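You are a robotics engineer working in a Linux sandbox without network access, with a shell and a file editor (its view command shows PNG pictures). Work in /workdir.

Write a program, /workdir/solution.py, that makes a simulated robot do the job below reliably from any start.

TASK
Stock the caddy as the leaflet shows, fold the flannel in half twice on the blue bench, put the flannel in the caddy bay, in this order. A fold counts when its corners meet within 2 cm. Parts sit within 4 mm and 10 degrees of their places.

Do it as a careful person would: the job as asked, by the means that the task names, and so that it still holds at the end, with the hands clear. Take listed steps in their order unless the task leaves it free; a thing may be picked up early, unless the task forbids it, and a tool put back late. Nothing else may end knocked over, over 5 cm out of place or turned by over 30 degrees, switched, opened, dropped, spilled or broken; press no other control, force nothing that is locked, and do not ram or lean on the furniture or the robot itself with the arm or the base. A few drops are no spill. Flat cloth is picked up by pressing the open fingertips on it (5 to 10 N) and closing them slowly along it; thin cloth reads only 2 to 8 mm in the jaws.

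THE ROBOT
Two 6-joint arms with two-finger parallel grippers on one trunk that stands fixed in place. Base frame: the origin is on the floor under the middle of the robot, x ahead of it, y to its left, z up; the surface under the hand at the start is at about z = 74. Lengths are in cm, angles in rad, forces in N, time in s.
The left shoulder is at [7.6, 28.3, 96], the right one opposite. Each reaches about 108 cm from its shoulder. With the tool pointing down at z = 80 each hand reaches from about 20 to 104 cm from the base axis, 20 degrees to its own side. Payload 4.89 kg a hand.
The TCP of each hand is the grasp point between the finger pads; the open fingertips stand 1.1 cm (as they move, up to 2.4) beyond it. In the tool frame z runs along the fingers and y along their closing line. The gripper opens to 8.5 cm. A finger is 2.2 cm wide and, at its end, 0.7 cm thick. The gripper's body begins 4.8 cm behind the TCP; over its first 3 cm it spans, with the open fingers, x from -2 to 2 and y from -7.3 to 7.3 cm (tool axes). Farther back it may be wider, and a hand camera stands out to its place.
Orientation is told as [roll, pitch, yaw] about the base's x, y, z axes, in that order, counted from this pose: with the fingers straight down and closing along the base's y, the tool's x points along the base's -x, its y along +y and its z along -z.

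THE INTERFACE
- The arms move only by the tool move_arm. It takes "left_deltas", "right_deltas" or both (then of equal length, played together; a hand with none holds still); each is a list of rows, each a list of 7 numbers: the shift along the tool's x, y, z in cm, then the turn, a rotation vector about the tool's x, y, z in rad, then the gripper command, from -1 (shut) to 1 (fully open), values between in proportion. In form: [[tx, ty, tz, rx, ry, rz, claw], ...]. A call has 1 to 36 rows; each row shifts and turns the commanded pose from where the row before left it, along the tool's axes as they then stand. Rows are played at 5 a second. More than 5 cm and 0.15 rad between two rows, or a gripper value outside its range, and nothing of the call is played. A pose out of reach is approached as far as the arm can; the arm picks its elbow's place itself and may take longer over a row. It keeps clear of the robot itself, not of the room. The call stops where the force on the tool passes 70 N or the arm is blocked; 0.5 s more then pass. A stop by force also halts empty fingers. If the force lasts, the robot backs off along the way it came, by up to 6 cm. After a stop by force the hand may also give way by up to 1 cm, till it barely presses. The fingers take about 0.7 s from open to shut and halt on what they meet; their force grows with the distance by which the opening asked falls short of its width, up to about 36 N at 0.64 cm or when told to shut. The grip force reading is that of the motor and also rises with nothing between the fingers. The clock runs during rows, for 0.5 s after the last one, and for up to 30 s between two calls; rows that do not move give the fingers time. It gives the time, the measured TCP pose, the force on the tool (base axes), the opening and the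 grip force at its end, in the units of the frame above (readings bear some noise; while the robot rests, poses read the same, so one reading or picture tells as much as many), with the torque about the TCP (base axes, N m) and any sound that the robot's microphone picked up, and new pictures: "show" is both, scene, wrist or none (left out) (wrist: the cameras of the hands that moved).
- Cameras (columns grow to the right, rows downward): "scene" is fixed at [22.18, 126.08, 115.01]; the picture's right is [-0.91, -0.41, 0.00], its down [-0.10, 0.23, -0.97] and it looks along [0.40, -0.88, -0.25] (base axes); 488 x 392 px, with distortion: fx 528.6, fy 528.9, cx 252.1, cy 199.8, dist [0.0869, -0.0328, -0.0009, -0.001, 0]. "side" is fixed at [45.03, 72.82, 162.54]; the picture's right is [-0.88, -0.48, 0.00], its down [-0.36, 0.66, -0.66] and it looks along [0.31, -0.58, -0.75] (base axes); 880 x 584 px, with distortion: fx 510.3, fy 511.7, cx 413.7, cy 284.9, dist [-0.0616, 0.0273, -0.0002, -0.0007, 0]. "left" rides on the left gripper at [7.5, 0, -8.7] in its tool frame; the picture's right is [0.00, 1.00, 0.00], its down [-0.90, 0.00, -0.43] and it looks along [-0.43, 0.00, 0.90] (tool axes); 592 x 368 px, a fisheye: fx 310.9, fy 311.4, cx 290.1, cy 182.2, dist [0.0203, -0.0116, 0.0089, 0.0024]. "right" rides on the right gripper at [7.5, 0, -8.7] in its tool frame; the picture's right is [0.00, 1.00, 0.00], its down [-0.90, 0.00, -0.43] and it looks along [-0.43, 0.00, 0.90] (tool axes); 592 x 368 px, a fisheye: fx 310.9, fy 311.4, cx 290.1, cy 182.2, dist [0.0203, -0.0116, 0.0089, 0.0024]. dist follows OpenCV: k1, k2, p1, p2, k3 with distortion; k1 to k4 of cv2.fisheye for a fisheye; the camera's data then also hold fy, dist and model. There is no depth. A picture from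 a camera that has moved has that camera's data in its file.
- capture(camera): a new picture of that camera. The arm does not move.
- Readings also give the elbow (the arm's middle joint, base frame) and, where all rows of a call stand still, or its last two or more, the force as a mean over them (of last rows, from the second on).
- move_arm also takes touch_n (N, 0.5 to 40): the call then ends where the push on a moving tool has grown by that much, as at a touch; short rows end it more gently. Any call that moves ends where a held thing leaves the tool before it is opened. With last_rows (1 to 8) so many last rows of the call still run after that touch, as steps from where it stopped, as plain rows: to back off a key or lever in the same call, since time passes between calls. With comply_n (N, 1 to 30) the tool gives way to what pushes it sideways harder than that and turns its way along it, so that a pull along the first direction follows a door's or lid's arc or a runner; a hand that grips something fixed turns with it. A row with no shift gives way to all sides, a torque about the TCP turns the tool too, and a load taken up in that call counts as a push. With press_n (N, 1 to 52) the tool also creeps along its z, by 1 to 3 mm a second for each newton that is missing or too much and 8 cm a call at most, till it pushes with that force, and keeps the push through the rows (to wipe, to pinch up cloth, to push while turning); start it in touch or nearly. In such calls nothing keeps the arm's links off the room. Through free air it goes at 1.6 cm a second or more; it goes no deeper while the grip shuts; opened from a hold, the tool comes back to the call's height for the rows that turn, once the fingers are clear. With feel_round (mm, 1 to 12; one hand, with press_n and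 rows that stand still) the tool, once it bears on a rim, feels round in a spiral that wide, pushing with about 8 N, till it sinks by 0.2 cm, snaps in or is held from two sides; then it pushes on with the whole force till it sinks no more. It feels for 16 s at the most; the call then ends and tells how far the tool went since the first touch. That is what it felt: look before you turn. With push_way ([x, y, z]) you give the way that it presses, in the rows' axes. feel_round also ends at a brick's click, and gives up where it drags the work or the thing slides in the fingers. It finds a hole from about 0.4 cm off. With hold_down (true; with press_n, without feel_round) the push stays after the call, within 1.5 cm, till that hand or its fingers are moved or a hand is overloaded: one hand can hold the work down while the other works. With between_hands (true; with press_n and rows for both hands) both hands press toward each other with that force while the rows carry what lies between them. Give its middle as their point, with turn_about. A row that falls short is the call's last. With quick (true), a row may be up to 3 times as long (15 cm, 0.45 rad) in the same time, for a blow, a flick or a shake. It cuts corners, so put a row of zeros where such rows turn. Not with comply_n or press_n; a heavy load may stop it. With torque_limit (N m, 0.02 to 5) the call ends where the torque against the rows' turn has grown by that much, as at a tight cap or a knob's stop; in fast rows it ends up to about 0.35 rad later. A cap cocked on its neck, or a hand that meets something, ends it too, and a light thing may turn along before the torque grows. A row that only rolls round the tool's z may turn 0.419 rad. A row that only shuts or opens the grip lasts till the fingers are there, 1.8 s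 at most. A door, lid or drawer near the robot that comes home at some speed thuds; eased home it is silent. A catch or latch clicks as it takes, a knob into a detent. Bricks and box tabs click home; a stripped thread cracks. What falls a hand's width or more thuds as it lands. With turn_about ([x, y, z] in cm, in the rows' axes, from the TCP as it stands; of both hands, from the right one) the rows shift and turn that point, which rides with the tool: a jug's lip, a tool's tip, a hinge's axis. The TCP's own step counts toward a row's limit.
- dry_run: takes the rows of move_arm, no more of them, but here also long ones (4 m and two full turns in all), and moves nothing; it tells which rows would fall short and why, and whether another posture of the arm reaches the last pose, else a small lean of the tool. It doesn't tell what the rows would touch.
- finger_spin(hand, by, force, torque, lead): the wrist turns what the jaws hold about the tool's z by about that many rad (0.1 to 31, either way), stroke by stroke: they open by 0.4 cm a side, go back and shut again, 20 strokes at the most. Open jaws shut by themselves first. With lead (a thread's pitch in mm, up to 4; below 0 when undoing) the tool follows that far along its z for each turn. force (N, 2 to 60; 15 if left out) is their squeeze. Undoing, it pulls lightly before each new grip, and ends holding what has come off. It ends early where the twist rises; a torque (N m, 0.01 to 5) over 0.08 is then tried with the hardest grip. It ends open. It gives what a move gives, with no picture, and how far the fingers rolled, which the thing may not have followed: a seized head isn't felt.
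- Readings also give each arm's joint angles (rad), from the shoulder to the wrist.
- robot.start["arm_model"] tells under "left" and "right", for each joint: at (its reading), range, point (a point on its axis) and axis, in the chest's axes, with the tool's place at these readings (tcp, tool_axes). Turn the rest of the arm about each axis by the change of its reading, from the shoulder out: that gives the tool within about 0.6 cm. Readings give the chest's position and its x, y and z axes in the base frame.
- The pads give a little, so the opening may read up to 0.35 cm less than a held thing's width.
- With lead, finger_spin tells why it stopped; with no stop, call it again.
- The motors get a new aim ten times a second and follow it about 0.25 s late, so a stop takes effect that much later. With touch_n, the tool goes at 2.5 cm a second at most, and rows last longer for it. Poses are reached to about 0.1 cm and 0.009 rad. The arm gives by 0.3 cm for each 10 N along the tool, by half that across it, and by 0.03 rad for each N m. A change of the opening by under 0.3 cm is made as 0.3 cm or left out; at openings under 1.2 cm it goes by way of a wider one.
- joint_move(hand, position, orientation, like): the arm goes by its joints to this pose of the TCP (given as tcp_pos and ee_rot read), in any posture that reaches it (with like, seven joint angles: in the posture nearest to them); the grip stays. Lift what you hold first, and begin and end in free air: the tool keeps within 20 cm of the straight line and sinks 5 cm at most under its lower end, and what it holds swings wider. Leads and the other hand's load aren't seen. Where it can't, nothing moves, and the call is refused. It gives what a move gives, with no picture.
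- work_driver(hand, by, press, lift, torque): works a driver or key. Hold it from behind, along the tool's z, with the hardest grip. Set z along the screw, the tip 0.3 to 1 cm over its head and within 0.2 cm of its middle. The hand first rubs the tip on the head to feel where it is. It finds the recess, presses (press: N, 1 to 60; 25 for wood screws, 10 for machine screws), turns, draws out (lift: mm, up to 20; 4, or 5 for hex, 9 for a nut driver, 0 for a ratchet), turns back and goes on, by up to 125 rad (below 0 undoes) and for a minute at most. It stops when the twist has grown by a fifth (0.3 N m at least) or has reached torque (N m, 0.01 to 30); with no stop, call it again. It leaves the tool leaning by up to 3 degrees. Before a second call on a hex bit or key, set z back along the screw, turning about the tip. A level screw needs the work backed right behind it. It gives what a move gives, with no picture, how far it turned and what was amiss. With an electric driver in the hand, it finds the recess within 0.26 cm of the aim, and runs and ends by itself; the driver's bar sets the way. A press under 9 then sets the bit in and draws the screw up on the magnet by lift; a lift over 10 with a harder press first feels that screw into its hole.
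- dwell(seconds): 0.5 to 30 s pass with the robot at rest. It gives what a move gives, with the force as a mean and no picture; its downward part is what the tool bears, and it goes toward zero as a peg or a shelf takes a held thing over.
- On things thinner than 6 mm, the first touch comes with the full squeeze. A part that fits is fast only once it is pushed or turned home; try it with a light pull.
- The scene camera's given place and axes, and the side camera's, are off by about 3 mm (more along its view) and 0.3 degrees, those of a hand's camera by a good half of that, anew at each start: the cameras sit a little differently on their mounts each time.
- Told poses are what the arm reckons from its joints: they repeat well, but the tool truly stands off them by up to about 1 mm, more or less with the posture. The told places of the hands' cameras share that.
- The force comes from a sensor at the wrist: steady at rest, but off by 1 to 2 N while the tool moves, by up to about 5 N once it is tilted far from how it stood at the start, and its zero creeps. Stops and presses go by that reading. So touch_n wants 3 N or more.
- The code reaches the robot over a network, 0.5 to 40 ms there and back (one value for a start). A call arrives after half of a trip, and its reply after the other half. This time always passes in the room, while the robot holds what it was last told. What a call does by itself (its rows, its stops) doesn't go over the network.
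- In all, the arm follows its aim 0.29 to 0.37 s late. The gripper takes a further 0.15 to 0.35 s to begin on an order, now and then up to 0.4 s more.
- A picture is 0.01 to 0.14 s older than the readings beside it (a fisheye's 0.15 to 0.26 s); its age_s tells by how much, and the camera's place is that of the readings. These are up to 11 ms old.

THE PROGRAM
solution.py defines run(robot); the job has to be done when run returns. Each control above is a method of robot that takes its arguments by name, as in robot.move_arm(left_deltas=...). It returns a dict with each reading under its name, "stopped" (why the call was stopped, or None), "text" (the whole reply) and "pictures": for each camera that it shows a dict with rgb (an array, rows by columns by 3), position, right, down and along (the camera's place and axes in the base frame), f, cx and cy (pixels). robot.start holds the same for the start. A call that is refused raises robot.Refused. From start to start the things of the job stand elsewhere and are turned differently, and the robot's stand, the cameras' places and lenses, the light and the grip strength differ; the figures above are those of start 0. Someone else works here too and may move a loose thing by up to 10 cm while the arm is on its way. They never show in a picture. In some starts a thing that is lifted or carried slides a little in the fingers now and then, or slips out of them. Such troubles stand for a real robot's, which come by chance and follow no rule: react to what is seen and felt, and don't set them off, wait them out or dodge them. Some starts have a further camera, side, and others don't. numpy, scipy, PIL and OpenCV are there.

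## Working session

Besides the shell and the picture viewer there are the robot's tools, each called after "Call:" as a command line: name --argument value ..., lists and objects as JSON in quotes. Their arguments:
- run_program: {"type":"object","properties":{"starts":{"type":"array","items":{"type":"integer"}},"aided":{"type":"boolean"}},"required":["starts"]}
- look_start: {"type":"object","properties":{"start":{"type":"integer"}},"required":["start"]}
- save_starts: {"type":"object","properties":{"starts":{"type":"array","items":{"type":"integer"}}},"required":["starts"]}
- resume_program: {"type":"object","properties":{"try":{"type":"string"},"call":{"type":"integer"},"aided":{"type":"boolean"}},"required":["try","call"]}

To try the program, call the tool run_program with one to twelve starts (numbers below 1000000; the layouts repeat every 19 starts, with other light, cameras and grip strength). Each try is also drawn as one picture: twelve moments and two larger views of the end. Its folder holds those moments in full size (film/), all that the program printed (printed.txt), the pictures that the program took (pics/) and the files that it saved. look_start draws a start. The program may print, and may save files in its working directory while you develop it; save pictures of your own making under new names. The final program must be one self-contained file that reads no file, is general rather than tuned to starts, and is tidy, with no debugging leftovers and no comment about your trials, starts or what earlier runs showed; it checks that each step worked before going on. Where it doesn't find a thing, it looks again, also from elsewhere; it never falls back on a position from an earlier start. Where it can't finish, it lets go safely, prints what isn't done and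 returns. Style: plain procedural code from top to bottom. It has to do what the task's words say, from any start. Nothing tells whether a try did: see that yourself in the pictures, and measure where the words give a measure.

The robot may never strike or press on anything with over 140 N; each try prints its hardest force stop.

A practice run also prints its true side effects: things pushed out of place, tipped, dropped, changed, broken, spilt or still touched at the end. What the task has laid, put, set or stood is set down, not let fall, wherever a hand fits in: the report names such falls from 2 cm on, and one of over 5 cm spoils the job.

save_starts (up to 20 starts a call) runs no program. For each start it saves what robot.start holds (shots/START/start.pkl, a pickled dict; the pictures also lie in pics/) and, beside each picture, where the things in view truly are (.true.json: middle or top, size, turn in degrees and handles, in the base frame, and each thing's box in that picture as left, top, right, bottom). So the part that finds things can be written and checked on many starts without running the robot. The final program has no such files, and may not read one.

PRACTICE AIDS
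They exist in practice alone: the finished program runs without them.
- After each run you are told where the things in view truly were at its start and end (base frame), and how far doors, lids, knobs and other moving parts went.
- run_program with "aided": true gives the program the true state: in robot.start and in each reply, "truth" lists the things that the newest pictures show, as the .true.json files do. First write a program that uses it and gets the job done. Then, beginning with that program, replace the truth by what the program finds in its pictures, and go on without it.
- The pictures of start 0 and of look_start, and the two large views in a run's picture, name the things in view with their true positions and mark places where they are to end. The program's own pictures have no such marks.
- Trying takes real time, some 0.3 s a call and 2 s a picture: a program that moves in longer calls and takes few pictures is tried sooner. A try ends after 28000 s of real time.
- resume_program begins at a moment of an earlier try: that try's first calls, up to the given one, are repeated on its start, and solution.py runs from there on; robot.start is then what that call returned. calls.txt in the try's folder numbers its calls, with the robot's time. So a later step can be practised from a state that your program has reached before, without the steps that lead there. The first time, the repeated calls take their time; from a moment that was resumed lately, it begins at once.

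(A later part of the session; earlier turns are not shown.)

```bash
cd /workdir; cat src/a_core.py; cat src/i_main.py
```

```text
"""Stock the shoe-shine caddy, spread and fold the flannel, and lay it in the caddy's bay.

Lengths are in cm, angles in rad, all in the base frame. Everything is found with the hand cameras.
"""
import itertools
import math
import time, pickle  #DEV

import cv2
import numpy as np
from scipy import ndimage
from scipy.optimize import least_squares
from scipy.spatial.transform import Rotation

BENCH_Z = 74.0
AHEAD = np.array([1.0, 0.0])
LEFT = np.array([0.0, 1.0])
UP = np.array([0.0, 0.0, 1.0])
DOWN = np.diag([-1.0, 1.0, -1.0])
HANDS = ("left", "right")
OTHER = {"left": "right", "right": "left"}
SIDE = {"left": 1.0, "right": -1.0}
CAMERA_AT = np.array([7.5, 0.0, -8.7])
OPEN = 8.5

state = {}
np.set_printoptions(precision=2, suppress=True, linewidth=200)  #DEV
def log(*a):  #DEV
    if 'logf' in state: print(f"[{state['reply']['time']:.0f}|{state['calls']}|{time.time()-state['t0']:.0f}]", *a, file=state['logf'], flush=True)  #DEV
def ft(tag, snap=False):  #DEV
    if snap:  #DEV
        r = state["robot"].capture(camera="scene"); state["calls"] += 1  #DEV
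        if r.get("truth"): state["T"].update({t["name"]: t for t in r["truth"]})  #DEV
    f = state["T"].get("flannel")  #DEV
    if f and "own_corners" in f: c = np.array(f["own_corners"]); log("FT", tag, c.tolist(), "open", f["lies_open"], "top", f["top_z"], "sides", np.linalg.norm(c - np.roll(c, 1, 0), axis=1).round(1), np.linalg.norm(c[:2] - c[2:], axis=1).round(1)); return c  #DEV


def rel(tag, hands):  #DEV
    c = ft(tag, True)  #DEV
    if c is not None: [log("REL", tag, h, tip_of(h), opening(h)) for h in hands]  #DEV
def keep(tag):  #DEV
    pickle.dump({k: v for k, v in state.items() if k not in ("robot", "logf", "reply", "pose", "t0")}, open(f"s{state['calls']:04d}.pkl", "wb")); log("KEEP", tag, state["calls"])  #DEV
def restore(robot, path):  #DEV
    begin(robot); state.update(pickle.load(open("/workdir/runs/" + path, "rb"))); note(robot.start); state["calls"] -= 1  #DEV
class Trouble(Exception):
    """A step did not work out."""


# ---------------------------------------------------------------- geometry

def unit(v):
    return np.asarray(v, float) / (np.linalg.norm(v) + 1e-12)


def heading(angle):
    return np.array([math.cos(angle), math.sin(angle)])


def bearing(v):
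    return math.atan2(v[1], v[0])


def across(v):
    return np.array([-v[1], v[0]])


def frame(angle):
    """Rows for the way of this angle and the way to its left."""
    return np.array([heading(angle), across(heading(angle))])


def wrap(angle, period=2 * math.pi):
    return (angle + period / 2) % period - period / 2


def at_height(xy, z):
    return np.array([xy[0], xy[1], z], float)


def spin(rotvec):
    return cv2.Rodrigues(np.asarray(rotvec, float))[0]


def angle_between(a, b):
    return Rotation.from_matrix(a.T @ b).magnitude()


def tool_axes(yaw=0.0, lean=(0.0, 0.0)):
    """Fingers down, turned by yaw, then their tips swung toward `lean` by its length."""
    return spin([lean[1], -lean[0], 0.0]) @ spin(yaw * UP) @ DOWN


def yaw_and_lean(axes):
    lean = unit(axes[:2, 2]) * math.acos(np.clip(-axes[2, 2], -1, 1))
    return bearing((spin([-lean[1], lean[0], 0.0]) @ axes @ DOWN)[:, 0]), lean


def tip_length(width):
    """How far the fingertips stand beyond the TCP at this opening."""
    return math.sqrt(5.73 ** 2 - (width / 2 - 0.54) ** 2) - 3.27


def shoulder(hand):
    return np.array([6.0, 42.0 * SIDE[hand], 96.0])


def arm_plane(hand, position, axes):
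    """The wrist's place as seen from the shoulder, and the bearing of the upright plane in which the arm swings."""
    wrist = position - 24.2 * axes[:, 2] - shoulder(hand)
    return wrist, bearing(wrist) + SIDE[hand] * math.asin(13.4 / max(np.hypot(*wrist[:2]), 30.0))


def spare_reach(hand, position, axes):
    """Length left in the arm at this pose; negative where the pose cannot be taken."""
    wrist, plane = arm_plane(hand, position, axes)
    normal = at_height(across(heading(plane)), 0)
    link = np.cross(axes[:, 2], normal)
    if np.hypot(*wrist[:2]) < 30 or np.linalg.norm(link) < 0.35 or abs(yaw_and_lean(axes)[0] - plane) > 2.8:
        return -1.0
    return 81.7 - np.linalg.norm(wrist - (wrist @ normal) * normal - 10.0 * unit(link))


def arm_balls(hand, position, axes):
    """Rows of (x, y, z, radius) that cover the end of the forearm, the wrist, the gripper and, in the last six, the fingers."""
    wrist, plane = arm_plane(hand, position, axes)
    normal = at_height(across(heading(plane)), 0)
    link = unit(np.cross(axes[:, 2], normal))
    knee = wrist - 10.0 * link
    forearm = knee + SIDE[hand] * 13.4 * normal
    rods = [(wrist, knee - 4.0 * link, 4.5), (knee, forearm, 5.0), (forearm, 0.7 * forearm + 5.0 * UP, 4.5)]
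    rods = [(start + shoulder(hand), end + shoulder(hand), radius) for start, end, radius in rods]
    rods += [(position + axes @ start, position + axes @ end, radius) for start, end, radius in (
        ((0, -5.0, -4.5), (0, 5.0, -4.5), 2.3), ((0, 0, -8), (0, 0, -28), 4.2), ((4, 0, -12), CAMERA_AT, 2.5),
        ((-4.5, 0, -10.5), (-4.5, 0, -13), 2.2), ((0, -2.5, 0), (0, 2.5, 0), 2.0))]
    return np.vstack([np.c_[np.linspace(start, end, 6), np.full(6, radius)] for start, end, radius in rods])


def gap_between(first, second):
    """The least distance between two sets of balls."""
    return (np.linalg.norm(first[:, None, :3] - second[:, :3], axis=-1) - first[:, None, 3] - second[:, 3]).min()


def outward(hand, xy):
    return unit(np.asarray(xy)[:2] - shoulder(hand)[:2])


# ---------------------------------------------------------------- moving the arms

def note(reply):
    state["reply"] = reply
    state["calls"] += 1  #DEV
    if reply.get("truth"): state["T"].update({t["name"]: t for t in reply["truth"]})  #DEV
    for hand in HANDS:
        axes = Rotation.from_euler("xyz", reply[hand + "_ee_rot"]).as_matrix() @ DOWN
        state["pose"][hand] = (np.array(reply[hand + "_tcp_pos"], float), axes)
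    return reply


def begin(robot):
    state.update(robot=robot, pose={}, mount={hand: np.zeros(6) for hand in HANDS})
    state.update(calls=-1, T={}, t0=time.time(), logf=open("log.txt", "w"), shots=0)  #DEV
    note(robot.start)
    state["asked"] = {hand: min(opening(hand), OPEN) for hand in HANDS}


def place_of(hand):
    return state["pose"][hand][0]


def axes_of(hand):
    return state["pose"][hand][1]


def yaw_of(hand):
    return yaw_and_lean(axes_of(hand))[0]


def opening(hand):
    return state["reply"][hand + "_width"]


def play(tracks, **options):
    """Plays lists of (position, axes, opening), one entry a row. Tells whether nothing stopped them."""
    count = max(len(track) for track in tracks.values())
    tracks = {hand: track + track[-1:] * (count - len(track)) for hand, track in tracks.items()}
    before = dict(state["pose"])
    for first in range(0, count, 36):
        deltas = {}
        for hand, track in tracks.items():
            rows = []
            for position, axes, width in track[first:first + 36]:
                last_position, last_axes = before[hand]
                turn = Rotation.from_matrix(last_axes.T @ axes).as_rotvec()
                row = [*last_axes.T @ (position - last_position), *turn, np.clip(2 * width / OPEN - 1, -1, 1)]
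                rows.append([float(value) for value in row])
                before[hand] = (position, axes)
                state["asked"][hand] = width
            deltas[hand + "_deltas"] = rows
        reply = note(state["robot"].move_arm(**deltas, show="none", **options))
        for h in tracks: log("   mv", h, place_of(h), "err", place_of(h) - before[h][0], f"{angle_between(axes_of(h), before[h][1]):.3f}", "ypl", np.r_[yaw_and_lean(axes_of(h))], "F", reply[h + "_contact_force"], "M", np.round(100 * axes_of(h).T @ reply[h + "_moment"], 1), "w", opening(h), reply[h + "_grip_force"], (reply["stopped"] or "")[:110], options or "", [v for k, v in reply.items() if "sound" in k or "heard" in k] or "")  #DEV
        if not reply["stopped"] and max(np.linalg.norm(place_of(hand) - before[hand][0]) for hand in tracks) > 1.5: log("TEXT", reply["text"][:600].replace("\n", " "))  #DEV
        if reply["stopped"] or max(np.linalg.norm(place_of(hand) - before[hand][0]) for hand in tracks) > 2.0:
            return False
    return True


def travel(ways, step=4.0, rest=0, **options):
    """Takes the hands together through lists of (position, axes, opening); None keeps a value."""
    now = {hand: (*state["pose"][hand], state["asked"][hand]) for hand in ways}
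    tracks = {hand: [] for hand in ways}
    for index in range(max(len(way) for way in ways.values())):
        goals, count = {}, 1
        for hand, way in ways.items():
            wish = (*way[min(index, len(way) - 1)], None, None, None)
            goals[hand] = [old if new is None else new for old, new in zip(now[hand], wish)]
            turn = np.r_[yaw_and_lean(goals[hand][1])] - np.r_[yaw_and_lean(now[hand][1])]
            count = max(count, math.ceil(np.linalg.norm(goals[hand][0] - now[hand][0]) / step),
                        math.ceil((abs(turn[0]) + np.linalg.norm(turn[1:])) / 0.14))
        for hand in ways:
            start, end = (np.r_[(pose[0], *yaw_and_lean(pose[1]))] for pose in (now[hand], goals[hand]))
            for mix in np.linspace(start, end, count + 1)[1:]:
                tracks[hand].append((mix[:3], tool_axes(mix[3], mix[4:]), goals[hand][2]))
        now = goals
    return play({hand: track + track[-1:] * rest for hand, track in tracks.items()}, **options)


def move(hand, position=None, axes=None, width=None, **options):
    return travel({hand: [(position, axes, width)]}, **options)


def settle(hand, position, axes):
    """Trims away what is left of the pose error."""
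    for _ in range(4):
        tip_error = place_of(hand) - position + 5 * (axes_of(hand) - axes)[:, 2]
        if np.linalg.norm(tip_error) < 0.04 and angle_between(axes_of(hand), axes) < 0.006:
            break
        move(hand, position, axes, rest=1)


def route(hand, position, axes, height, width=None):
    """Way points that go up to `height`, across and down again."""
    start = place_of(hand)
    way = [(at_height(start, height),)] if start[2] < height - 0.5 else []
    way.append((at_height(position, max(height, position[2])), axes, width))
    return way + ([(position,)] if position[2] < height else [])


def park(*hands):
    rests = {hand: np.array([46.0, 50.0 * SIDE[hand], 104.0]) for hand in hands}
    ways = {hand: route(hand, rest, tool_axes(), BENCH_Z + 14) for hand, rest in rests.items() if np.linalg.norm(place_of(hand) - rest) > 1}
    if ways:
        travel(ways, step=4.8)


# ---------------------------------------------------------------- pictures

def mounted(view, mount):
    """The camera's place and axes, corrected for how it sits on the hand."""
    position, axes = view["told"]
    return {**view, "position": position + axes @ mount[:3], "axes": axes @ spin(mount[3:])}


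def project(view, points):
    local = (np.asarray(points, float) - view["position"]) @ view["axes"]
    radius = np.hypot(local[..., 0], local[..., 1]) + 1e-9
    angle = np.arctan2(radius, local[..., 2])
    bent = angle * np.polyval([*view["dist"][::-1], 1.0], angle ** 2)
    return view["centre"] + view["focal"] * local[..., :2] * (bent / radius)[..., None]


def rays(view, pixels):
    flat = (np.asarray(pixels, float) - view["centre"]) / view["focal"]
    bent = np.linalg.norm(flat, axis=-1) + 1e-9
    angle = bent
    for _ in range(5):
        angle = bent / np.polyval([*view["dist"][::-1], 1.0], angle ** 2)
    local = np.concatenate([flat * (np.sin(angle) / bent)[..., None], np.cos(angle)[..., None]], -1)
    return local @ view["axes"].T


def on_level(view, pixels, z):
    ray = rays(view, pixels)
    return view["position"] + ray * ((z - view["position"][2]) / np.minimum(ray[..., 2], -1e-3))[..., None]


def sample(image, pixels, outside=0.0):
    return ndimage.map_coordinates(np.asarray(image, np.float32), [pixels[..., 1], pixels[..., 0]], order=1, cval=outside)


def box_points(xs, ys, zs):
    return np.array([[x, y, z] for x in xs for y in ys for z in zs], float)


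def hull_mask(view, clouds, margin=0):
    mask = np.zeros(view["rgb"].shape[:2], np.uint8)
    for cloud in clouds:
        cv2.fillConvexPoly(mask, cv2.convexHull(np.round(project(view, cloud)).astype(np.int32)), 1)
    return cv2.dilate(mask, disc(margin)) > 0


def disc(radius):
    return cv2.getStructuringElement(cv2.MORPH_ELLIPSE, (2 * int(radius) + 1,) * 2)


def finger_clouds(position, axes, width):
    """Convex point sets that cover the fingers and their links."""
    half, tip, clouds = width / 2, tip_length(width), []
    for side in (-1, 1):
        end = box_points((-1.1, 1.1), (side * half, side * (half + 0.75)), (tip,))
        root = box_points((-1.1, 1.1), (side * half, side * (half + 1.3)), (tip - 3.8,))
        knuckle = box_points((-1.9, 1.9), (side * (half + 0.1), side * (half + 3.3)), (tip - 3.9,))
        base = box_points((-2.0, 2.0), (side * 0.5, side * 7.0), (-4.8, -7.0))
        clouds += [np.vstack([end, root]), np.vstack([knuckle, base])]
    return [position + cloud @ axes.T for cloud in clouds]


def make_view(picture, hand, pose, width):
    """A picture with its camera, and with its colours taken relative to the bench's blue."""
    axes = np.array([picture["right"], picture["down"], picture["along"]], float).T
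    view = mounted({"rgb": np.asarray(picture["rgb"]), "told": (np.array(picture["position"], float), axes),
                    "centre": np.array([picture["cx"], picture["cy"]]), "dist": list(picture["dist"]),
                    "focal": np.array([picture["f"], picture["fy"]]), "pose": pose}, state["mount"][hand])
    colour = cv2.GaussianBlur(view["rgb"].astype(np.float32), (0, 0), 0.8) + 1
    blue = (colour[..., 2] > 1.3 * colour[..., 0]) & (colour[..., 2] > 1.1 * colour[..., 1]) & (colour[..., 2] > 40)
    if blue.mean() > 0.04 or ("blue", hand) not in state:
        state["blue", hand] = np.median(colour[blue], 0) if blue.any() else np.array([70.0, 87.0, 107.0])
    colour /= state["blue", hand]
    logs = np.log(colour)
    view.update(colour=colour, red=logs[..., 0] - logs[..., 1], blue=logs[..., 2] - logs[..., 1], light=logs[..., 1])
    view["seen"] = ~hull_mask(view, finger_clouds(*pose, width), 7)
    view["bench"] = (np.abs(view["red"] - view["blue"]) < 0.2) & (np.abs(view["blue"]) < 0.14) & view["seen"]
    return view


def look(hand):
    reply = state["robot"].capture(camera=hand)
    picture = reply["pictures"][hand]
    state["calls"] += 1; state["shots"] += 1  #DEV
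    if reply.get("truth"): state["T"].update({t["name"]: t for t in reply["truth"]})  #DEV
    pickle.dump((picture, hand, state["pose"][hand], opening(hand), state["mount"][hand], reply.get("truth")), open(f"v{state['calls']:04d}.pkl", "wb"))  #DEV
    log("   look", hand)  #DEV
    return make_view(picture, hand, state["pose"][hand], opening(hand))


def camera_pose(camera, yaw=0.0, lean=(0.0, 0.0)):
    axes = tool_axes(yaw, lean)
    return np.asarray(camera, float) - axes @ CAMERA_AT, axes


# ---------------------------------------------------------------- maps of the bench

CELL = 0.25
MAP_ORIGIN = np.array([40.0, -80.0])
MAP_XY = MAP_ORIGIN + CELL * np.stack(np.mgrid[:380, :640], -1)


def to_map(view, image, z=BENCH_Z):
    points = np.concatenate([MAP_XY, np.full(MAP_XY.shape[:2] + (1,), z)], -1)
    return sample(image, project(view, points))


def map_value(grid, xy, outside=0.0):
    return sample(grid, ((np.asarray(xy)[..., :2] - MAP_ORIGIN) / CELL)[..., ::-1], outside)


def largest(mask):
    labels, count = ndimage.label(mask)
    return labels == 1 + np.argmax(np.bincount(labels.ravel())[1:]) if count else np.zeros_like(mask, bool)


def filled_hull(mask):
    hull = np.zeros(mask.shape, np.uint8)
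    if mask.any():
        cv2.fillConvexPoly(hull, cv2.convexHull(np.argwhere(mask)[:, ::-1].astype(np.int32)), 1)
    return hull > 0


def bare_bench(views):
    """Map of where some picture shows the bare blue top."""
    bare = np.any([to_map(view, view["bench"]) > 0.5 for view in views], 0).astype(np.uint8)
    return cv2.morphologyEx(cv2.morphologyEx(bare, cv2.MORPH_CLOSE, disc(1)), cv2.MORPH_OPEN, disc(2)) > 0


def depth_inside(mask):
    return ndimage.distance_transform_edt(mask) * CELL


def note_things(free):
    """Keeps maps of how far each place is from what takes up the bench's top, and from its edge."""
    taken = cv2.morphologyEx((state["top"] & ~free).astype(np.uint8), cv2.MORPH_OPEN, disc(5)) > 0
    taken |= caddy_map(0.0) | block_map()
    state["room"] = depth_inside(~taken) - depth_inside(taken)
    state["inside"] = depth_inside(state["top"]) - depth_inside(~state["top"])


def overlap(balls, height):
    """How deep these balls reach into the bench, or into things of this height on it."""
    low = balls[:, 2] - balls[:, 3] - BENCH_Z
    things = np.minimum(balls[:, 3] - map_value(state["room"], balls, 9.0), height - low)
    bench = np.minimum(balls[:, 3] + map_value(state["inside"], balls, -9.0), -low)
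    return max(things.max(), bench.max(), 0.0)




# ---------------------------------------------------------------- the job

def overhangs(box):
    return all(OVERHANG - 1.1 < overhang(corner_of(box, signs)) < OVERHANG + 0.8 for signs in CORNERS[:2])


def fold_and_stow():
    """Looks at the flannel, does the next step that its state calls for, and so on until it lies folded in the bay."""
    folds, ironed, open_way = 0, 0, np.zeros(2)
    widest, stale, retries = 0.0, 0, 0
    mishaps, fallen = 0, False
    if "loop" in state: folds, ironed, open_way, widest, stale, retries = state["loop"]  #DEV
    for _ in range(state.get("rounds", 60)):
        try:
            if fallen:
                fetch_back()
            fallen = True
            points, real = overview()
            fallen = False
            state["loop"] = folds, ironed, open_way, widest, stale, retries; keep("round")  #DEV
            share = cv2.contourArea(points.astype(np.float32)) / (SHORT_SIDE * LONG_SIDE)
            log("ROUND", _, "folds", folds, "share", round(share, 2), "stale", stale)  #DEV
            box = neat_box(points, folds, 1.6 if ironed else 1.0)
            corners = [] if box is None else free_corners(points, box, open_way)
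            blunt = [corner for corner in corners if corner[2] > 1.0 + 0.3 * retries]
            if ironed < 2 and (blunt if ironed else corners) and max(corner[2] for corner in corners) < 3.3:
                ironed += 1
                iron_corners(corners if ironed == 1 else blunt)
                continue
            if box is None or (blunt and folds == 0):
                turn = None
            elif folds == 2:
                box = max(turned(box), key=lambda box: heading(box[2] + 0.75 * math.pi) @ open_way)
                if abs(box[2] - state["front"][1] - math.pi / 4) < 0.3 and abs(overhang(corner_of(box, CORNERS[0])) - CORNER_OVERHANG) < 1.0:
                    fallen = True
                    put_in_bay(points, box)
                    centre_in_bay()
                    return
                turn = berth_corner(box)
            elif overhangs(box) and box[3] > 0.8 * box[4]:
                flip(points, box)
                folds, ironed, open_way = folds + 1, 0, open_way + heading(box[2])
                continue
            else:
                turn = berth_side(box, folds)
            if turn is not None:
                open_way = open_way @ frame(turn)
                continue
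            stale = 0 if share > widest + 0.06 else stale + 1
            afresh = folds > 0 or share < 0.35 or stale > 2
            widest = 0.0 if afresh else max(widest, share)
            retries += share > 0.9
            folds, ironed, open_way = 0, 0, np.zeros(2)
            spread(points, real, afresh)
        except Trouble as trouble:
            log("TROUBLE", trouble); ft("trouble", True)  #DEV
            lower_flannel()
            mishaps += 1
            if mishaps > 20:
                raise
    raise Trouble("the flannel is not folded")


def run(robot):
    begin(robot)
    undone = ["stock the caddy", "fold the flannel and put it in the bay"]
    try:
        stock_caddy()
        undone.pop(0)
        home = state["block"]
        undone.append("put the daubers' block back")
        clear_block()
        find_flannel()
        find_front()
        fold_and_stow()
        undone.pop(0)
        shift_block(home["middle"][:2], home["yaw"])
    except (Trouble, robot.Refused) as trouble:
        print(f"Stopped: {trouble}. Not done: {'; '.join(undone)}.")
        log("GAVEUP", trouble)  #DEV
    park(*HANDS)
    ft("END", True)  #DEV
```

```bash
cd /workdir; cat src/h_fold.py
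```

```text
# ---------------------------------------------------------------- the flannel as a rectangle

# A box is (x, y, angle, length along that angle, width). Its corners go by two signs: far or near, left or right.
CORNERS = np.array([[-1, 1], [-1, -1], [1, 1], [1, -1]])
OVERHANG = 2.8
CORNER_OVERHANG = 3.8
SIZES = ([(SHORT_SIDE, LONG_SIDE)], [(SHORT_SIDE / 2, LONG_SIDE), (LONG_SIDE / 2, SHORT_SIDE)], [(SHORT_SIDE / 2, LONG_SIDE / 2)])


def turned(box):
    """The same rectangle as seen from each of its sides, the one that faces the robot first."""
    boxes = [np.r_[box[:2], wrap(box[2] + quarter * math.pi / 2), np.roll(box[3:], quarter)] for quarter in range(4)]
    return sorted(boxes, key=lambda box: abs(box[2]))


def corner_of(box, signs):
    return box[:2] + (box[3:] / 2 * signs) @ frame(box[2])


def tip_at(points, box, signs):
    """The outline's outermost point toward this corner of the box, and by how much it falls short of that corner."""
    reach = (points - corner_of(box, signs)) @ (unit(signs) @ frame(box[2]))
    return points[reach > reach.max() - 0.08].mean(0), -reach.max()


def neat_box(points, folds, slack):
    """The rectangle that the outline makes, if it is that of the sheet after so many neat folds; else None.

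    A side that overhangs the bench droops, so it is reckoned from the far side.
    """
    middle, sizes, degrees = cv2.minAreaRect(points.astype(np.float32))
    fit = least_squares(lambda box: (np.abs((points - box[:2]) @ frame(box[2]).T) - box[3:] / 2).max(1),
                        [*middle, math.radians(degrees), *sizes], loss="cauchy", f_scale=0.3)
    box = turned(fit.x)[0]
    droops = all(overhang(corner_of(box, signs)) > -0.5 for signs in CORNERS[:2])
    ragged = np.percentile(np.abs(fit.fun), 90)
    log("BOX", folds, box, "ragged %.2f" % ragged, np.array([tip_at(points, box, signs)[1] for signs in CORNERS]), droops)  #DEV
    for length, width in (size for pair in SIZES[folds] for size in (pair, pair[::-1])):
        excess = box[3:] - (length, width)
        if ragged < 1.5 and excess.max() < slack and excess[0] > -1.4 - 2.5 * droops and excess[1] > -1.4:
            return np.r_[box[:2] + excess[0] / 2 * heading(box[2]), box[2], length, box[4]] if droops and length > 20.0 else box
    return None


def free_corners(points, box, open_way):
    """The box's corners that are the sheet's own and lie on the bench, as (place, way inward, how blunt)."""
    return [(corner_of(box, signs), -unit(signs) @ frame(box[2]), tip_at(points, box, signs)[1]) for signs in CORNERS
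            if signs @ frame(box[2]) @ open_way >= 0.7 * open_way @ open_way and overhang(corner_of(box, signs)) < -0.8]


def outline_shift(points, views, part):
    """How far the outline has moved by these pictures, as told by a part of its points."""
    seen, real = flannel_outline(views)
    normals, shift = inward_ways(points)[part], np.zeros(2)
    facing = normals @ inward_ways(seen)[real].T > 0.9
    for slack in (3.0, 1.5, 0.8):
        gaps = np.linalg.norm(points[part, None] + shift - seen[real], axis=-1) + 99 * ~facing
        found = gaps.min(1, initial=99) < slack
        if found.mean() < 0.25:
            raise Trouble("the flannel is not where it was")
        moves = (seen[real][gaps.argmin(1)] - points[part])[found]
        shift = least_squares(lambda shift: np.r_[((moves - shift) * normals[found]).sum(1), shift], shift, loss="soft_l1", f_scale=0.15).x
    log("shift", shift, found.mean().round(2))  #DEV
    return shift


# ---------------------------------------------------------------- smoothing the flannel's corners

def iron(spots, poses, width):
    """Holds the cloth down with one fingertip and draws the other out over the corner, till the hands stand at these poses."""
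    starts = {hand: (position + at_height(width / 2 * spots[hand][1], 0.0), axes) for hand, (position, axes) in poses.items()}
    if len(poses) == 1:
        park(*(OTHER[hand] for hand in poses))
    come_over(starts, 0.0, 3.0)
    for hand, (position, axes) in starts.items():
        move(hand, position - 0.6 * UP, axes, step=0.4, touch_n=3.0)
    hs = {h: round(place_of(h)[2] - poses[h][0][2], 2) for h in poses}; log("IRON", {h: spots[h][0] for h in spots}, round(width, 1), hs)  #DEV
    play({hand: [(place_of(hand) - at_height(opened / 2 * spots[hand][1], 0.0), axes_of(hand), opened)
                 for opened in (0.0, 0.0, *np.linspace(0.4, width, int(width / 0.35)), width, width)] for hand in poses}, press_n=5.0)
    ft("ironing", True)  #DEV
    withdraw(*poses)
    ft("ironed", True)  #DEV


def iron_corners(corners):
    """Smooths out these (place, way inward, how blunt) with both hands at once where they can, else one by one."""
    for pair in (corners[:2], corners[2:]) if corners else ():
        width = np.clip(2.0 * max([blunt for *_, blunt in pair], default=0.0) + 1.5, 3.8, 8.0)
        pair = [(xy + (LIP + 0.1) * inward, inward) for xy, inward, _ in pair]
        _, spots, poses = plan_pair(pair, width, 0, (0.0, -0.2, 0.2)) if len(pair) == 2 else (None, None, None)
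        if poses:
            iron(spots, poses, width)
            continue
        for spot in pair:
            _, poses = min((plan_pinch({hand: spot}, {hand: 0.0}, width, 0, (0.0, -0.2, 0.2)) for hand in HANDS), key=lambda plan: plan[0])
            if poses:
                iron(dict.fromkeys(poses, spot), poses, width)


# ---------------------------------------------------------------- sliding the flannel to the bench's edge

def room_of(box, places):
    """How clear of things this rectangle is at each (x, y, angle), and how far inside the bench's edges."""
    shape = strip(AHEAD, (-box[3] / 2, box[3] / 2), (box[4] / 2,) * 2) @ [1, 1j]
    points = (places[..., :2] @ [1, 1j])[..., None] + np.exp(1j * places[..., 2:]) * shape
    points = np.stack([points.real, points.imag], -1)
    return map_value(state["room"], points, 9.0).min(-1), map_value(state["inside"], points, -9.0).min(-1)


def berth(box, slant, beyond):
    """The (x, y, angle), clear of things, at which the rectangle stands at a slant to the bench's near edge and so far beyond it."""
    point, angle = state["front"]
    depth = box[3:] / 2 @ np.abs(heading(slant)) - beyond
    places = np.array([[*point + np.array([depth, aside]) @ frame(angle), angle + slant] for aside in np.arange(-20.0, 20.0, 0.5)])
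    return places[np.argmax(np.minimum(room_of(box, places)[0], 5.0) - 0.05 * np.abs(places[:, 1]))]


def plan_slide(box, goal, presses, yaw):
    """The cheapest way to slide the rectangle, turn it and slide it on to its goal, with the hands at these places of it.

    The hands end at this yaw against it. Gives the cost and the hands' poses on the way; None for these if it would run into something.
    """
    turn = np.array([0.0, 0.0, wrap(goal[2] - box[2])])
    vias = [box[:2], *goal[:2] + box_points(np.arange(0.0, 25.0, 2.0), np.arange(-10.0, 15.0, 2.0), (0,))[:, :2]]
    routes = np.array([[box[:3], [*via, box[2]], [*via, box[2]] + turn, [*goal[:2], box[2]] + turn] for via in vias])
    room, inside = room_of(box, np.linspace(routes[:, :-1], routes[:, 1:], 7, axis=2).reshape(len(vias), -1, 3))
    costs = (0.06 * np.linalg.norm(np.diff(routes[..., :2], axis=1), axis=2).sum(1) - np.minimum(room, 2.0).mean(1)
             - np.minimum(room.min(1), 2.0) - np.minimum(inside.min(1) + CORNER_OVERHANG, 0.0))
    clear = room.min(1) > np.minimum(room[:, 0], 0.7) - 0.5
    options = [(math.inf, None)]
    for index in np.argsort(costs + 99 * ~clear)[:min(12, clear.sum())]:
        legs = [np.linspace(start, end, 1 + math.ceil(np.linalg.norm((end - start) * [1, 1, 20]) / 4))[1:]
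                for start, end in zip(routes[index], routes[index][1:])]
        try:
            stages = [tip_poses({hand: (place[:2] + offset @ frame(place[2]), 0.0, place[2] - box[2] - turn[2] + yaw * np.sign(turn[2]), 0.0)
                                 for hand, offset in presses.items()}, slack=0) for place in np.vstack([box[:3], *legs])]
        except Trouble:
            continue
        lean = max(np.linalg.norm(yaw_and_lean(pose[1])[1]) for stage in stages for pose in stage.values())
        options.append((costs[index] + 3.0 * lean + 0.3 * abs(turn[2]), stages))
    return min(options, key=lambda option: option[0])


def slide(options, width):
    """Presses the fingertips on the flannel and slides it by the best of these (box, goal, presses, yaw). Gives its turn, or None."""
    (cost, stages), box, goal = min(((plan_slide(*option), *option[:2]) for option in options), key=lambda plan: plan[0][0])
    log("slide", round(cost, 2), box, goal)  #DEV
    if stages is None:
        return None
    hands = list(stages[0])
    if len(hands) == 1:
        park(OTHER[hands[0]])
    come_over(stages[0], width, 3.0)
    for hand, (position, axes) in stages[0].items():
        move(hand, position - (0.5 + TIP - tip_length(width)) * UP, axes, step=0.4, touch_n=3.0)
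    ft("pressed", True)  #DEV
    sunk = {hand: (place_of(hand) - stages[0][hand][0])[2] * UP for hand in hands}
    travel({hand: [(None,)] + [(stage[hand][0] + sunk[hand], stage[hand][1]) for stage in stages[1:]] for hand in hands}, step=1.5, press_n=5.0)
    ft("slid", True)  #DEV
    withdraw(*hands)
    state["flannel"] = goal[:2]
    return wrap(goal[2] - box[2])


def berth_side(box, folds):
    """Slides the sheet until a side overhangs the bench's near edge, or the halved sheet until a short side does."""
    options = []
    for side in turned(box):
        goal = berth(side, 0.0, OVERHANG)
        if folds == 0 and abs(side[2]) < 1.2:
            lead = np.sign((goal - side[:3])[:2] @ heading(side[2])) * (side[3] / 2 - 7.0)
            options.append((side, goal, {hand: np.array([lead, SIDE[hand] * (side[4] / 2 - 6.5)]) for hand in HANDS}, 0.0))
        if folds == 1 and side[3] > side[4]:
            options += [(side, goal, {hand: sign * SIDE[hand] * (side[3] / 2 - 6.5) * AHEAD for hand in HANDS}, math.pi / 4) for sign in (1, -1)]
    return slide(options, 0.0)


def berth_corner(box):
    """Slides and turns the folded flannel until its near left corner overhangs the bench's near edge."""
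    return slide([(box, berth(box, math.pi / 4, CORNER_OVERHANG), {"right": (box[3:] / 2 - 7.0) * [-1, 1]}, math.pi / 2)], OPEN)


# ---------------------------------------------------------------- folding the flannel

PITCH = 0.75
FACE_INSET = 2.2


def slanted(hand, xy, height, angle, pitch, splay):
    """The pose whose fingertips are there and close in the upright plane along `angle`: pitched that way, and swung inward by `splay`."""
    way = heading(angle)
    axes = tool_axes(0.0, pitch * way) @ DOWN @ tool_axes(angle - SIDE[hand] * math.pi / 2, -SIDE[hand] * splay * across(way))
    return at_height(xy, BENCH_Z + height) - TIP * axes[:, 2], axes


def steer(stages, angle, splay, **options):
    """Takes the fingertips through stages of ({hand: xy}, height, pitch, opening). Tells whether nothing stopped them."""
    return travel({hand: [(*slanted(hand, spots[hand], height, angle, pitch, splay), width) for spots, height, pitch, width in stages]
                   for hand in stages[0][0]}, **options)


def moved(spots, shift):
    return {hand: xy + shift for hand, xy in spots.items()}


def edge_spot(xy, angle):
    """Where the line from xy along this angle is just short of the bench's near edge."""
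    return xy + (overhang(xy) - 0.3) / math.cos(angle - state["front"][1]) * heading(angle)


def scooping(spots, angle, back, height, width):
    """The stage that has the lower fingertips so far back from these spots and so high."""
    shift = width / 2 * heading(PITCH) + (TIP - tip_length(width)) * heading(PITCH - math.pi / 2)
    return moved(spots, (shift[0] - back) * heading(angle)), height + shift[1], PITCH, width


def take_by_faces(spots, angle, splay):
    """Brings one finger of each hand up under the overhanging flannel and shuts the other on it from above."""
    first, *rest = scooping(spots, angle, 5.0, 10.0, OPEN)
    aside = 6.0 * (len(spots) - 1) * LEFT
    if not (steer([({hand: xy + SIDE[hand] * aside for hand, xy in first.items()}, *rest)], angle, splay, step=4.5)
            and steer([scooping(spots, angle, 4.5, -3.8, OPEN)], angle, splay, step=3.0, rest=1)):
        raise Trouble("an arm was stopped on its way to the flannel")
    steps = [(0.0, -3.8, OPEN)] * 2 + [(0.1, -2.4, OPEN), (0.4, -0.8, OPEN)] + [(0.4, -0.6, width) for width in np.arange(7.8, 2.5, -0.5)]
    steps += [(0.3, -0.2, 2.2), (0.2, 0.1, 1.6), (0.1, 0.4, 1.2), (0.0, 0.7, 0.0)]
    steer([scooping(spots, angle, *step) for step in steps], angle, splay, step=1.2, rest=5)
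    [look(h) for h in spots]; rel("gripped", spots)  #DEV
    if not all(holds(hand) for hand in spots):
        back_off(spots, angle, splay)
        raise Trouble("the fingers did not catch the flannel")


def back_off(spots, angle, splay):
    """Lets go of the flannel where it was taken by its faces."""
    steer([(spots, 0.9, PITCH, None)], angle, splay, step=1.5)
    steer([scooping(spots, angle, 0.7, -1.0, 3.5)] * 4 + [scooping(spots, angle, 6.0, -1.0, 3.5), scooping(spots, angle, 6.0, 10.0, 3.5)],
          angle, splay, step=1.5)


def smooth_down(spots, height, angle, pitch, splay, stroke, width):
    """Opens the fingers to this width, and with one of them strokes the end that they held over, in an arc that ends at this shift."""
    way, level = unit(stroke), math.copysign(0.12, stroke @ heading(angle))
    level = max(pitch, level, key=lambda pitch: pitch / level)
    steer([(spots, height, pitch, 1.2)] * 3 + [(moved(spots, (width / 2 - 0.6) * way), height + 0.9, pitch, width)] * 3, angle, splay, step=1.0)
    rel("opened", spots)  #DEV
    steer([(moved(spots, width / 2 * way + share * stroke), height + rise, level, None) for share, rise in ((0.35, 0.9), (0.7, 0.4), (1.0, -0.2))],
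          angle, splay, step=0.6)
    rel("stroked", spots)  #DEV
    withdraw(*spots)


def flip_stages(starts, ends, pitch, *sweeps):
    """Stages on the arc from the starts over to the ends, by the angle swept."""
    radius = max(np.linalg.norm(ends[hand] - starts[hand]) for hand in HANDS) / 2
    return [({hand: ends[hand] + (1 + math.cos(sweep)) / 2 * (starts[hand] - ends[hand]) for hand in HANDS},
             np.interp(sweep, (0, 2), (0.9, 1.5)) + 0.6 * radius * math.sin(sweep), np.interp(sweep, (0.3, 2.8), (PITCH, pitch)), None)
            for sweep in sweeps]


def plan_flip(box):
    """Where the fingertips take the box's near side, where they lay it so that its corners meet the far ones, and how deep they bite."""
    axes = frame(box[2])
    loop = 1.2 if box[4] > 20.0 else 2.0
    spots, ends, bites = {}, {}, []
    for hand in HANDS:
        near = corner_of(box, np.array([-1, SIDE[hand]])) - SIDE[hand] * FACE_INSET * axes[1]
        spots[hand] = edge_spot(near, box[2])
        bites.append((spots[hand] - near) @ axes[0])
        ends[hand] = near + (box[3] - bites[-1] - loop) * axes[0]
    log("bites", np.array(bites), "spots", *spots.values(), "ends", *ends.values())  #DEV
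    return spots, ends, max(bites)


def flip(points, box):
    """Takes the overhanging side by its faces and lays it over onto the far side.

    Where the far side is hard to reach, the hands first draw the flannel nearer.
    """
    spots, ends, bite = plan_flip(box)
    angle, inward = box[2], heading(box[2])
    splay = 0.25 if box[4] < 20.0 else 0.05
    options = [(pitch + 2.0 * max(pitch - 0.1, 0.0) + 0.07 * draw, draw, pitch)
               for draw in range(0, int(box[3] / 2 - 5)) for pitch in np.arange(-0.3, 0.6, 0.1)
               if min(spare_reach(hand, *slanted(hand, ends[hand] + (bite + 1.0 - draw) * inward, 1.5, angle, pitch, splay)) for hand in HANDS) > 1.0]
    if not options:
        raise Trouble("the flannel's far side is out of reach")
    _, draw, pitch = min(options)
    log("flip draw", draw, "pitch", round(pitch, 2))  #DEV
    take_by_faces(spots, angle, splay)
    starts, ends, points = moved(spots, -draw * inward), moved(ends, -draw * inward), points - draw * inward
    state["flannel"] = box[:2] + (box[3] / 4 - draw) * inward
    try:
        if not steer(flip_stages(starts, ends, pitch, 0.0, 0.4, 0.8, 1.2, 1.6, 1.9), angle, splay, step=1.5, rest=2) or not all(map(holds, HANDS)):
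            raise Trouble("the flannel slipped out of the fingers")
        rel("top", HANDS)  #DEV
        depth = points @ inward
        shift = outline_shift(points, [look(hand) for hand in HANDS], depth > depth.max() - 5.0)
        if np.linalg.norm(shift) > 2.0:
            raise Trouble("the flannel is not where it was")
        ends = moved(ends, shift - np.clip(shift, -0.3, 0.3))
        if not steer(flip_stages(starts, ends, pitch, 2.2, 2.5, 2.8, math.pi), angle, splay, step=1.2, rest=2) or not all(map(holds, HANDS)):
            raise Trouble("the flannel slipped out of the fingers")
    except Trouble:
        swept = math.acos(np.clip(1 - 2 * (tip_of("left")[:2] - starts["left"]) @ inward / ((ends["left"] - starts["left"]) @ inward), -1, 1))
        steer(flip_stages(starts, ends, pitch, *np.linspace(swept, 0.0, 6)), angle, splay, step=1.5)
        back_off(starts, angle, splay)
        raise
    [look(h) for h in HANDS]; rel("down", HANDS)  #DEV
    smooth_down(ends, 1.5, angle, pitch, splay, (bite + 0.2) * inward, 3.4)


# ---------------------------------------------------------------- putting the flannel away

BAY_SIZE = np.array([21.0, 21.4])
BAY_FLOOR = 0.5


def check_caddy():
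    """Looks whether the caddy still stands where it did, and follows it if not."""
    caddy = spot_caddy([view_from_above("right", state["caddy"][:2] + 10.0 * AHEAD, 26.0, 0.0)])
    log("CADDY", caddy, state["caddy"])  #DEV
    if caddy is not None and 2.0 < np.linalg.norm((caddy - state["caddy"])[:2]) < 12.0 and abs(wrap(caddy[2] - state["caddy"][2])) < 0.5:
        state["caddy"] = caddy


def put_in_bay(points, box):
    """Takes all layers by their overhanging open corner, hangs the folded flannel and lays it square in the middle of the bay."""
    park("left")
    check_caddy()
    angle, tip = box[2] - math.pi / 4, tip_at(points, box, np.array([-1, 1]))[0]
    spots = {"right": edge_spot(tip, angle)}
    bite, reach = np.linalg.norm(spots["right"] - tip), np.linalg.norm(spots["right"] - box[:2])
    free = reach + np.linalg.norm(box[3:]) / 2
    take_by_faces(spots, angle, 0.0)
    new_angle = state["caddy"][2] + wrap(-state["caddy"][2], math.pi / 2) - math.pi / 4
    way, hold = heading(new_angle), {"right": (0.0, math.pi / 2)}
    end = from_caddy(state["caddy"], BAY_MIDDLE)[:2] - (reach - 0.9) * way
    log("bay", end, "bite %.1f free %.1f" % (bite, free))  #DEV
    swing(hold, [(spots["right"] + run * free * heading(angle), height * free, angle, tilt)
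                 for run, height, tilt in ((0.1, 0.3, PITCH), (0.4, 0.8, 0.5), (0.7, 1.3, 0.3))], step=1.8)
    rel("raised", spots)  #DEV
    swing(hold, [(end + free * way, free + 6.0, new_angle, 0.3)], rest=4)
    rel("hung", spots)  #DEV
    swing(hold, [(end + run * free * way, BAY_FLOOR + 1.5 + height * free, new_angle, tilt)
                 for run, height, tilt in ((1.0, 0.92, 0.3), (0.55, 0.6, 0.4), (0.2, 0.25, 0.45), (0.0, 0.0, 0.45))], step=1.2)
    look("right"); rel("laid", spots)  #DEV
    smooth_down({"right": end}, BAY_FLOOR + 1.5, new_angle, 0.45, 0.0, -(bite - 0.5) * way, 2.0)


def flannel_on_caddy():
    """Looks down into the caddy. Gives the flannel's points in and over it, from the bay's middle and in the caddy's axes."""
    middle = from_caddy(state["caddy"], BAY_MIDDLE)[:2]
    view = view_from_above("right", middle + 3.0 * AHEAD, 22.0, 0.0)
    orange = to_map(view, coloured(view, "flannel") & (view["red"] > 0.63) & (view["blue"] < -0.8), BENCH_Z + 1.2) > 0.5
    cloth = largest(cv2.morphologyEx(orange.astype(np.uint8), cv2.MORPH_OPEN, disc(6)) > 0)
    return (MAP_XY[cloth & caddy_map(2.0)] - middle) @ frame(state["caddy"][2]).T


def press_in_bay(spot, width):
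    """The pose that has the right hand's fingertips on the bay's floor at this place; the hand comes to 4 cm above it."""
    poses = tip_poses({"right": (from_caddy(state["caddy"], BAY_MIDDLE + spot)[:2], BAY_FLOOR, 0.0, 0.0)}, slack=0)
    come_over(poses, width, 4.0)
    return poses


def iron_in_bay(cloth):
    """Smooths the open corner, which points toward the near left, if the bay's walls leave room for the finger."""
    axes = frame(state["caddy"][2])
    signs = np.sign(axes @ (LEFT - AHEAD))
    corner = np.percentile(cloth * signs, 98, axis=0) + 0.3
    if (corner < BAY_SIZE / 2 - 1.4).all():
        inward = -unit(signs) @ axes
        spots = {"right": (from_caddy(state["caddy"], BAY_MIDDLE + corner * signs)[:2] + (LIP + 0.3) * inward, inward)}
        for _, (position, tool) in pinch_choices("right", spots["right"][0] + (1.8 - LIP) * inward, inward, 0.0, (0.0,), 0.0)[:1]:
            iron(spots, {"right": (position + BAY_FLOOR * UP, tool)}, 3.6)


def centre_in_bay():
    """Checks that the folded flannel lies in the bay, slides it to the middle where it is near a wall, and smooths it."""
    for _ in range(4):
        cloth = flannel_on_caddy()
        log("INBAY", len(cloth) * CELL ** 2, cloth.min(0, initial=99), cloth.max(0, initial=-99)); ft("inbay")  #DEV
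        if not 0.75 < len(cloth) * CELL ** 2 / (SHORT_SIDE * LONG_SIDE / 4) < 1.3:
            break
        offset = (cloth.min(0) + cloth.max(0)) / 2
        if (np.abs(cloth) < BAY_SIZE / 2).all() and np.linalg.norm(offset) < 2.0:
            iron_in_bay(cloth)
            return
        (position, axes), = press_in_bay(offset, 6.0).values()
        move("right", position - UP, axes, step=0.4, touch_n=3.0)
        travel({"right": [(None,), (place_of("right") - at_height(offset @ frame(state["caddy"][2]), 0.0),)]}, step=0.6, press_n=5.0)
        withdraw("right")
    raise Trouble("the flannel does not lie folded in the bay")


def fetch_back():
    """If the flannel has come down in the bay, pinches it up and lays it on the bench again."""
    cloth = flannel_on_caddy()
    within = cloth[(np.abs(cloth) < BAY_SIZE / 2 - [3.0, 5.5]).all(1)]
    log("FETCH", len(cloth), len(within))  #DEV
    if len(within) * CELL ** 2 > 10.0:
        if pinch(press_in_bay(within[np.linalg.norm(within - cloth.mean(0), axis=1).argmin()], 5.0), 5.0, 7.0):
            raise Trouble("the fingers did not catch the flannel")
        carry({"right": [(tip_of("right")[:2], 28.0, 0.0, 0.0)]})
        state["inward", "right"] = math.pi / 2
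        draw_out("right")
        release("right")
```

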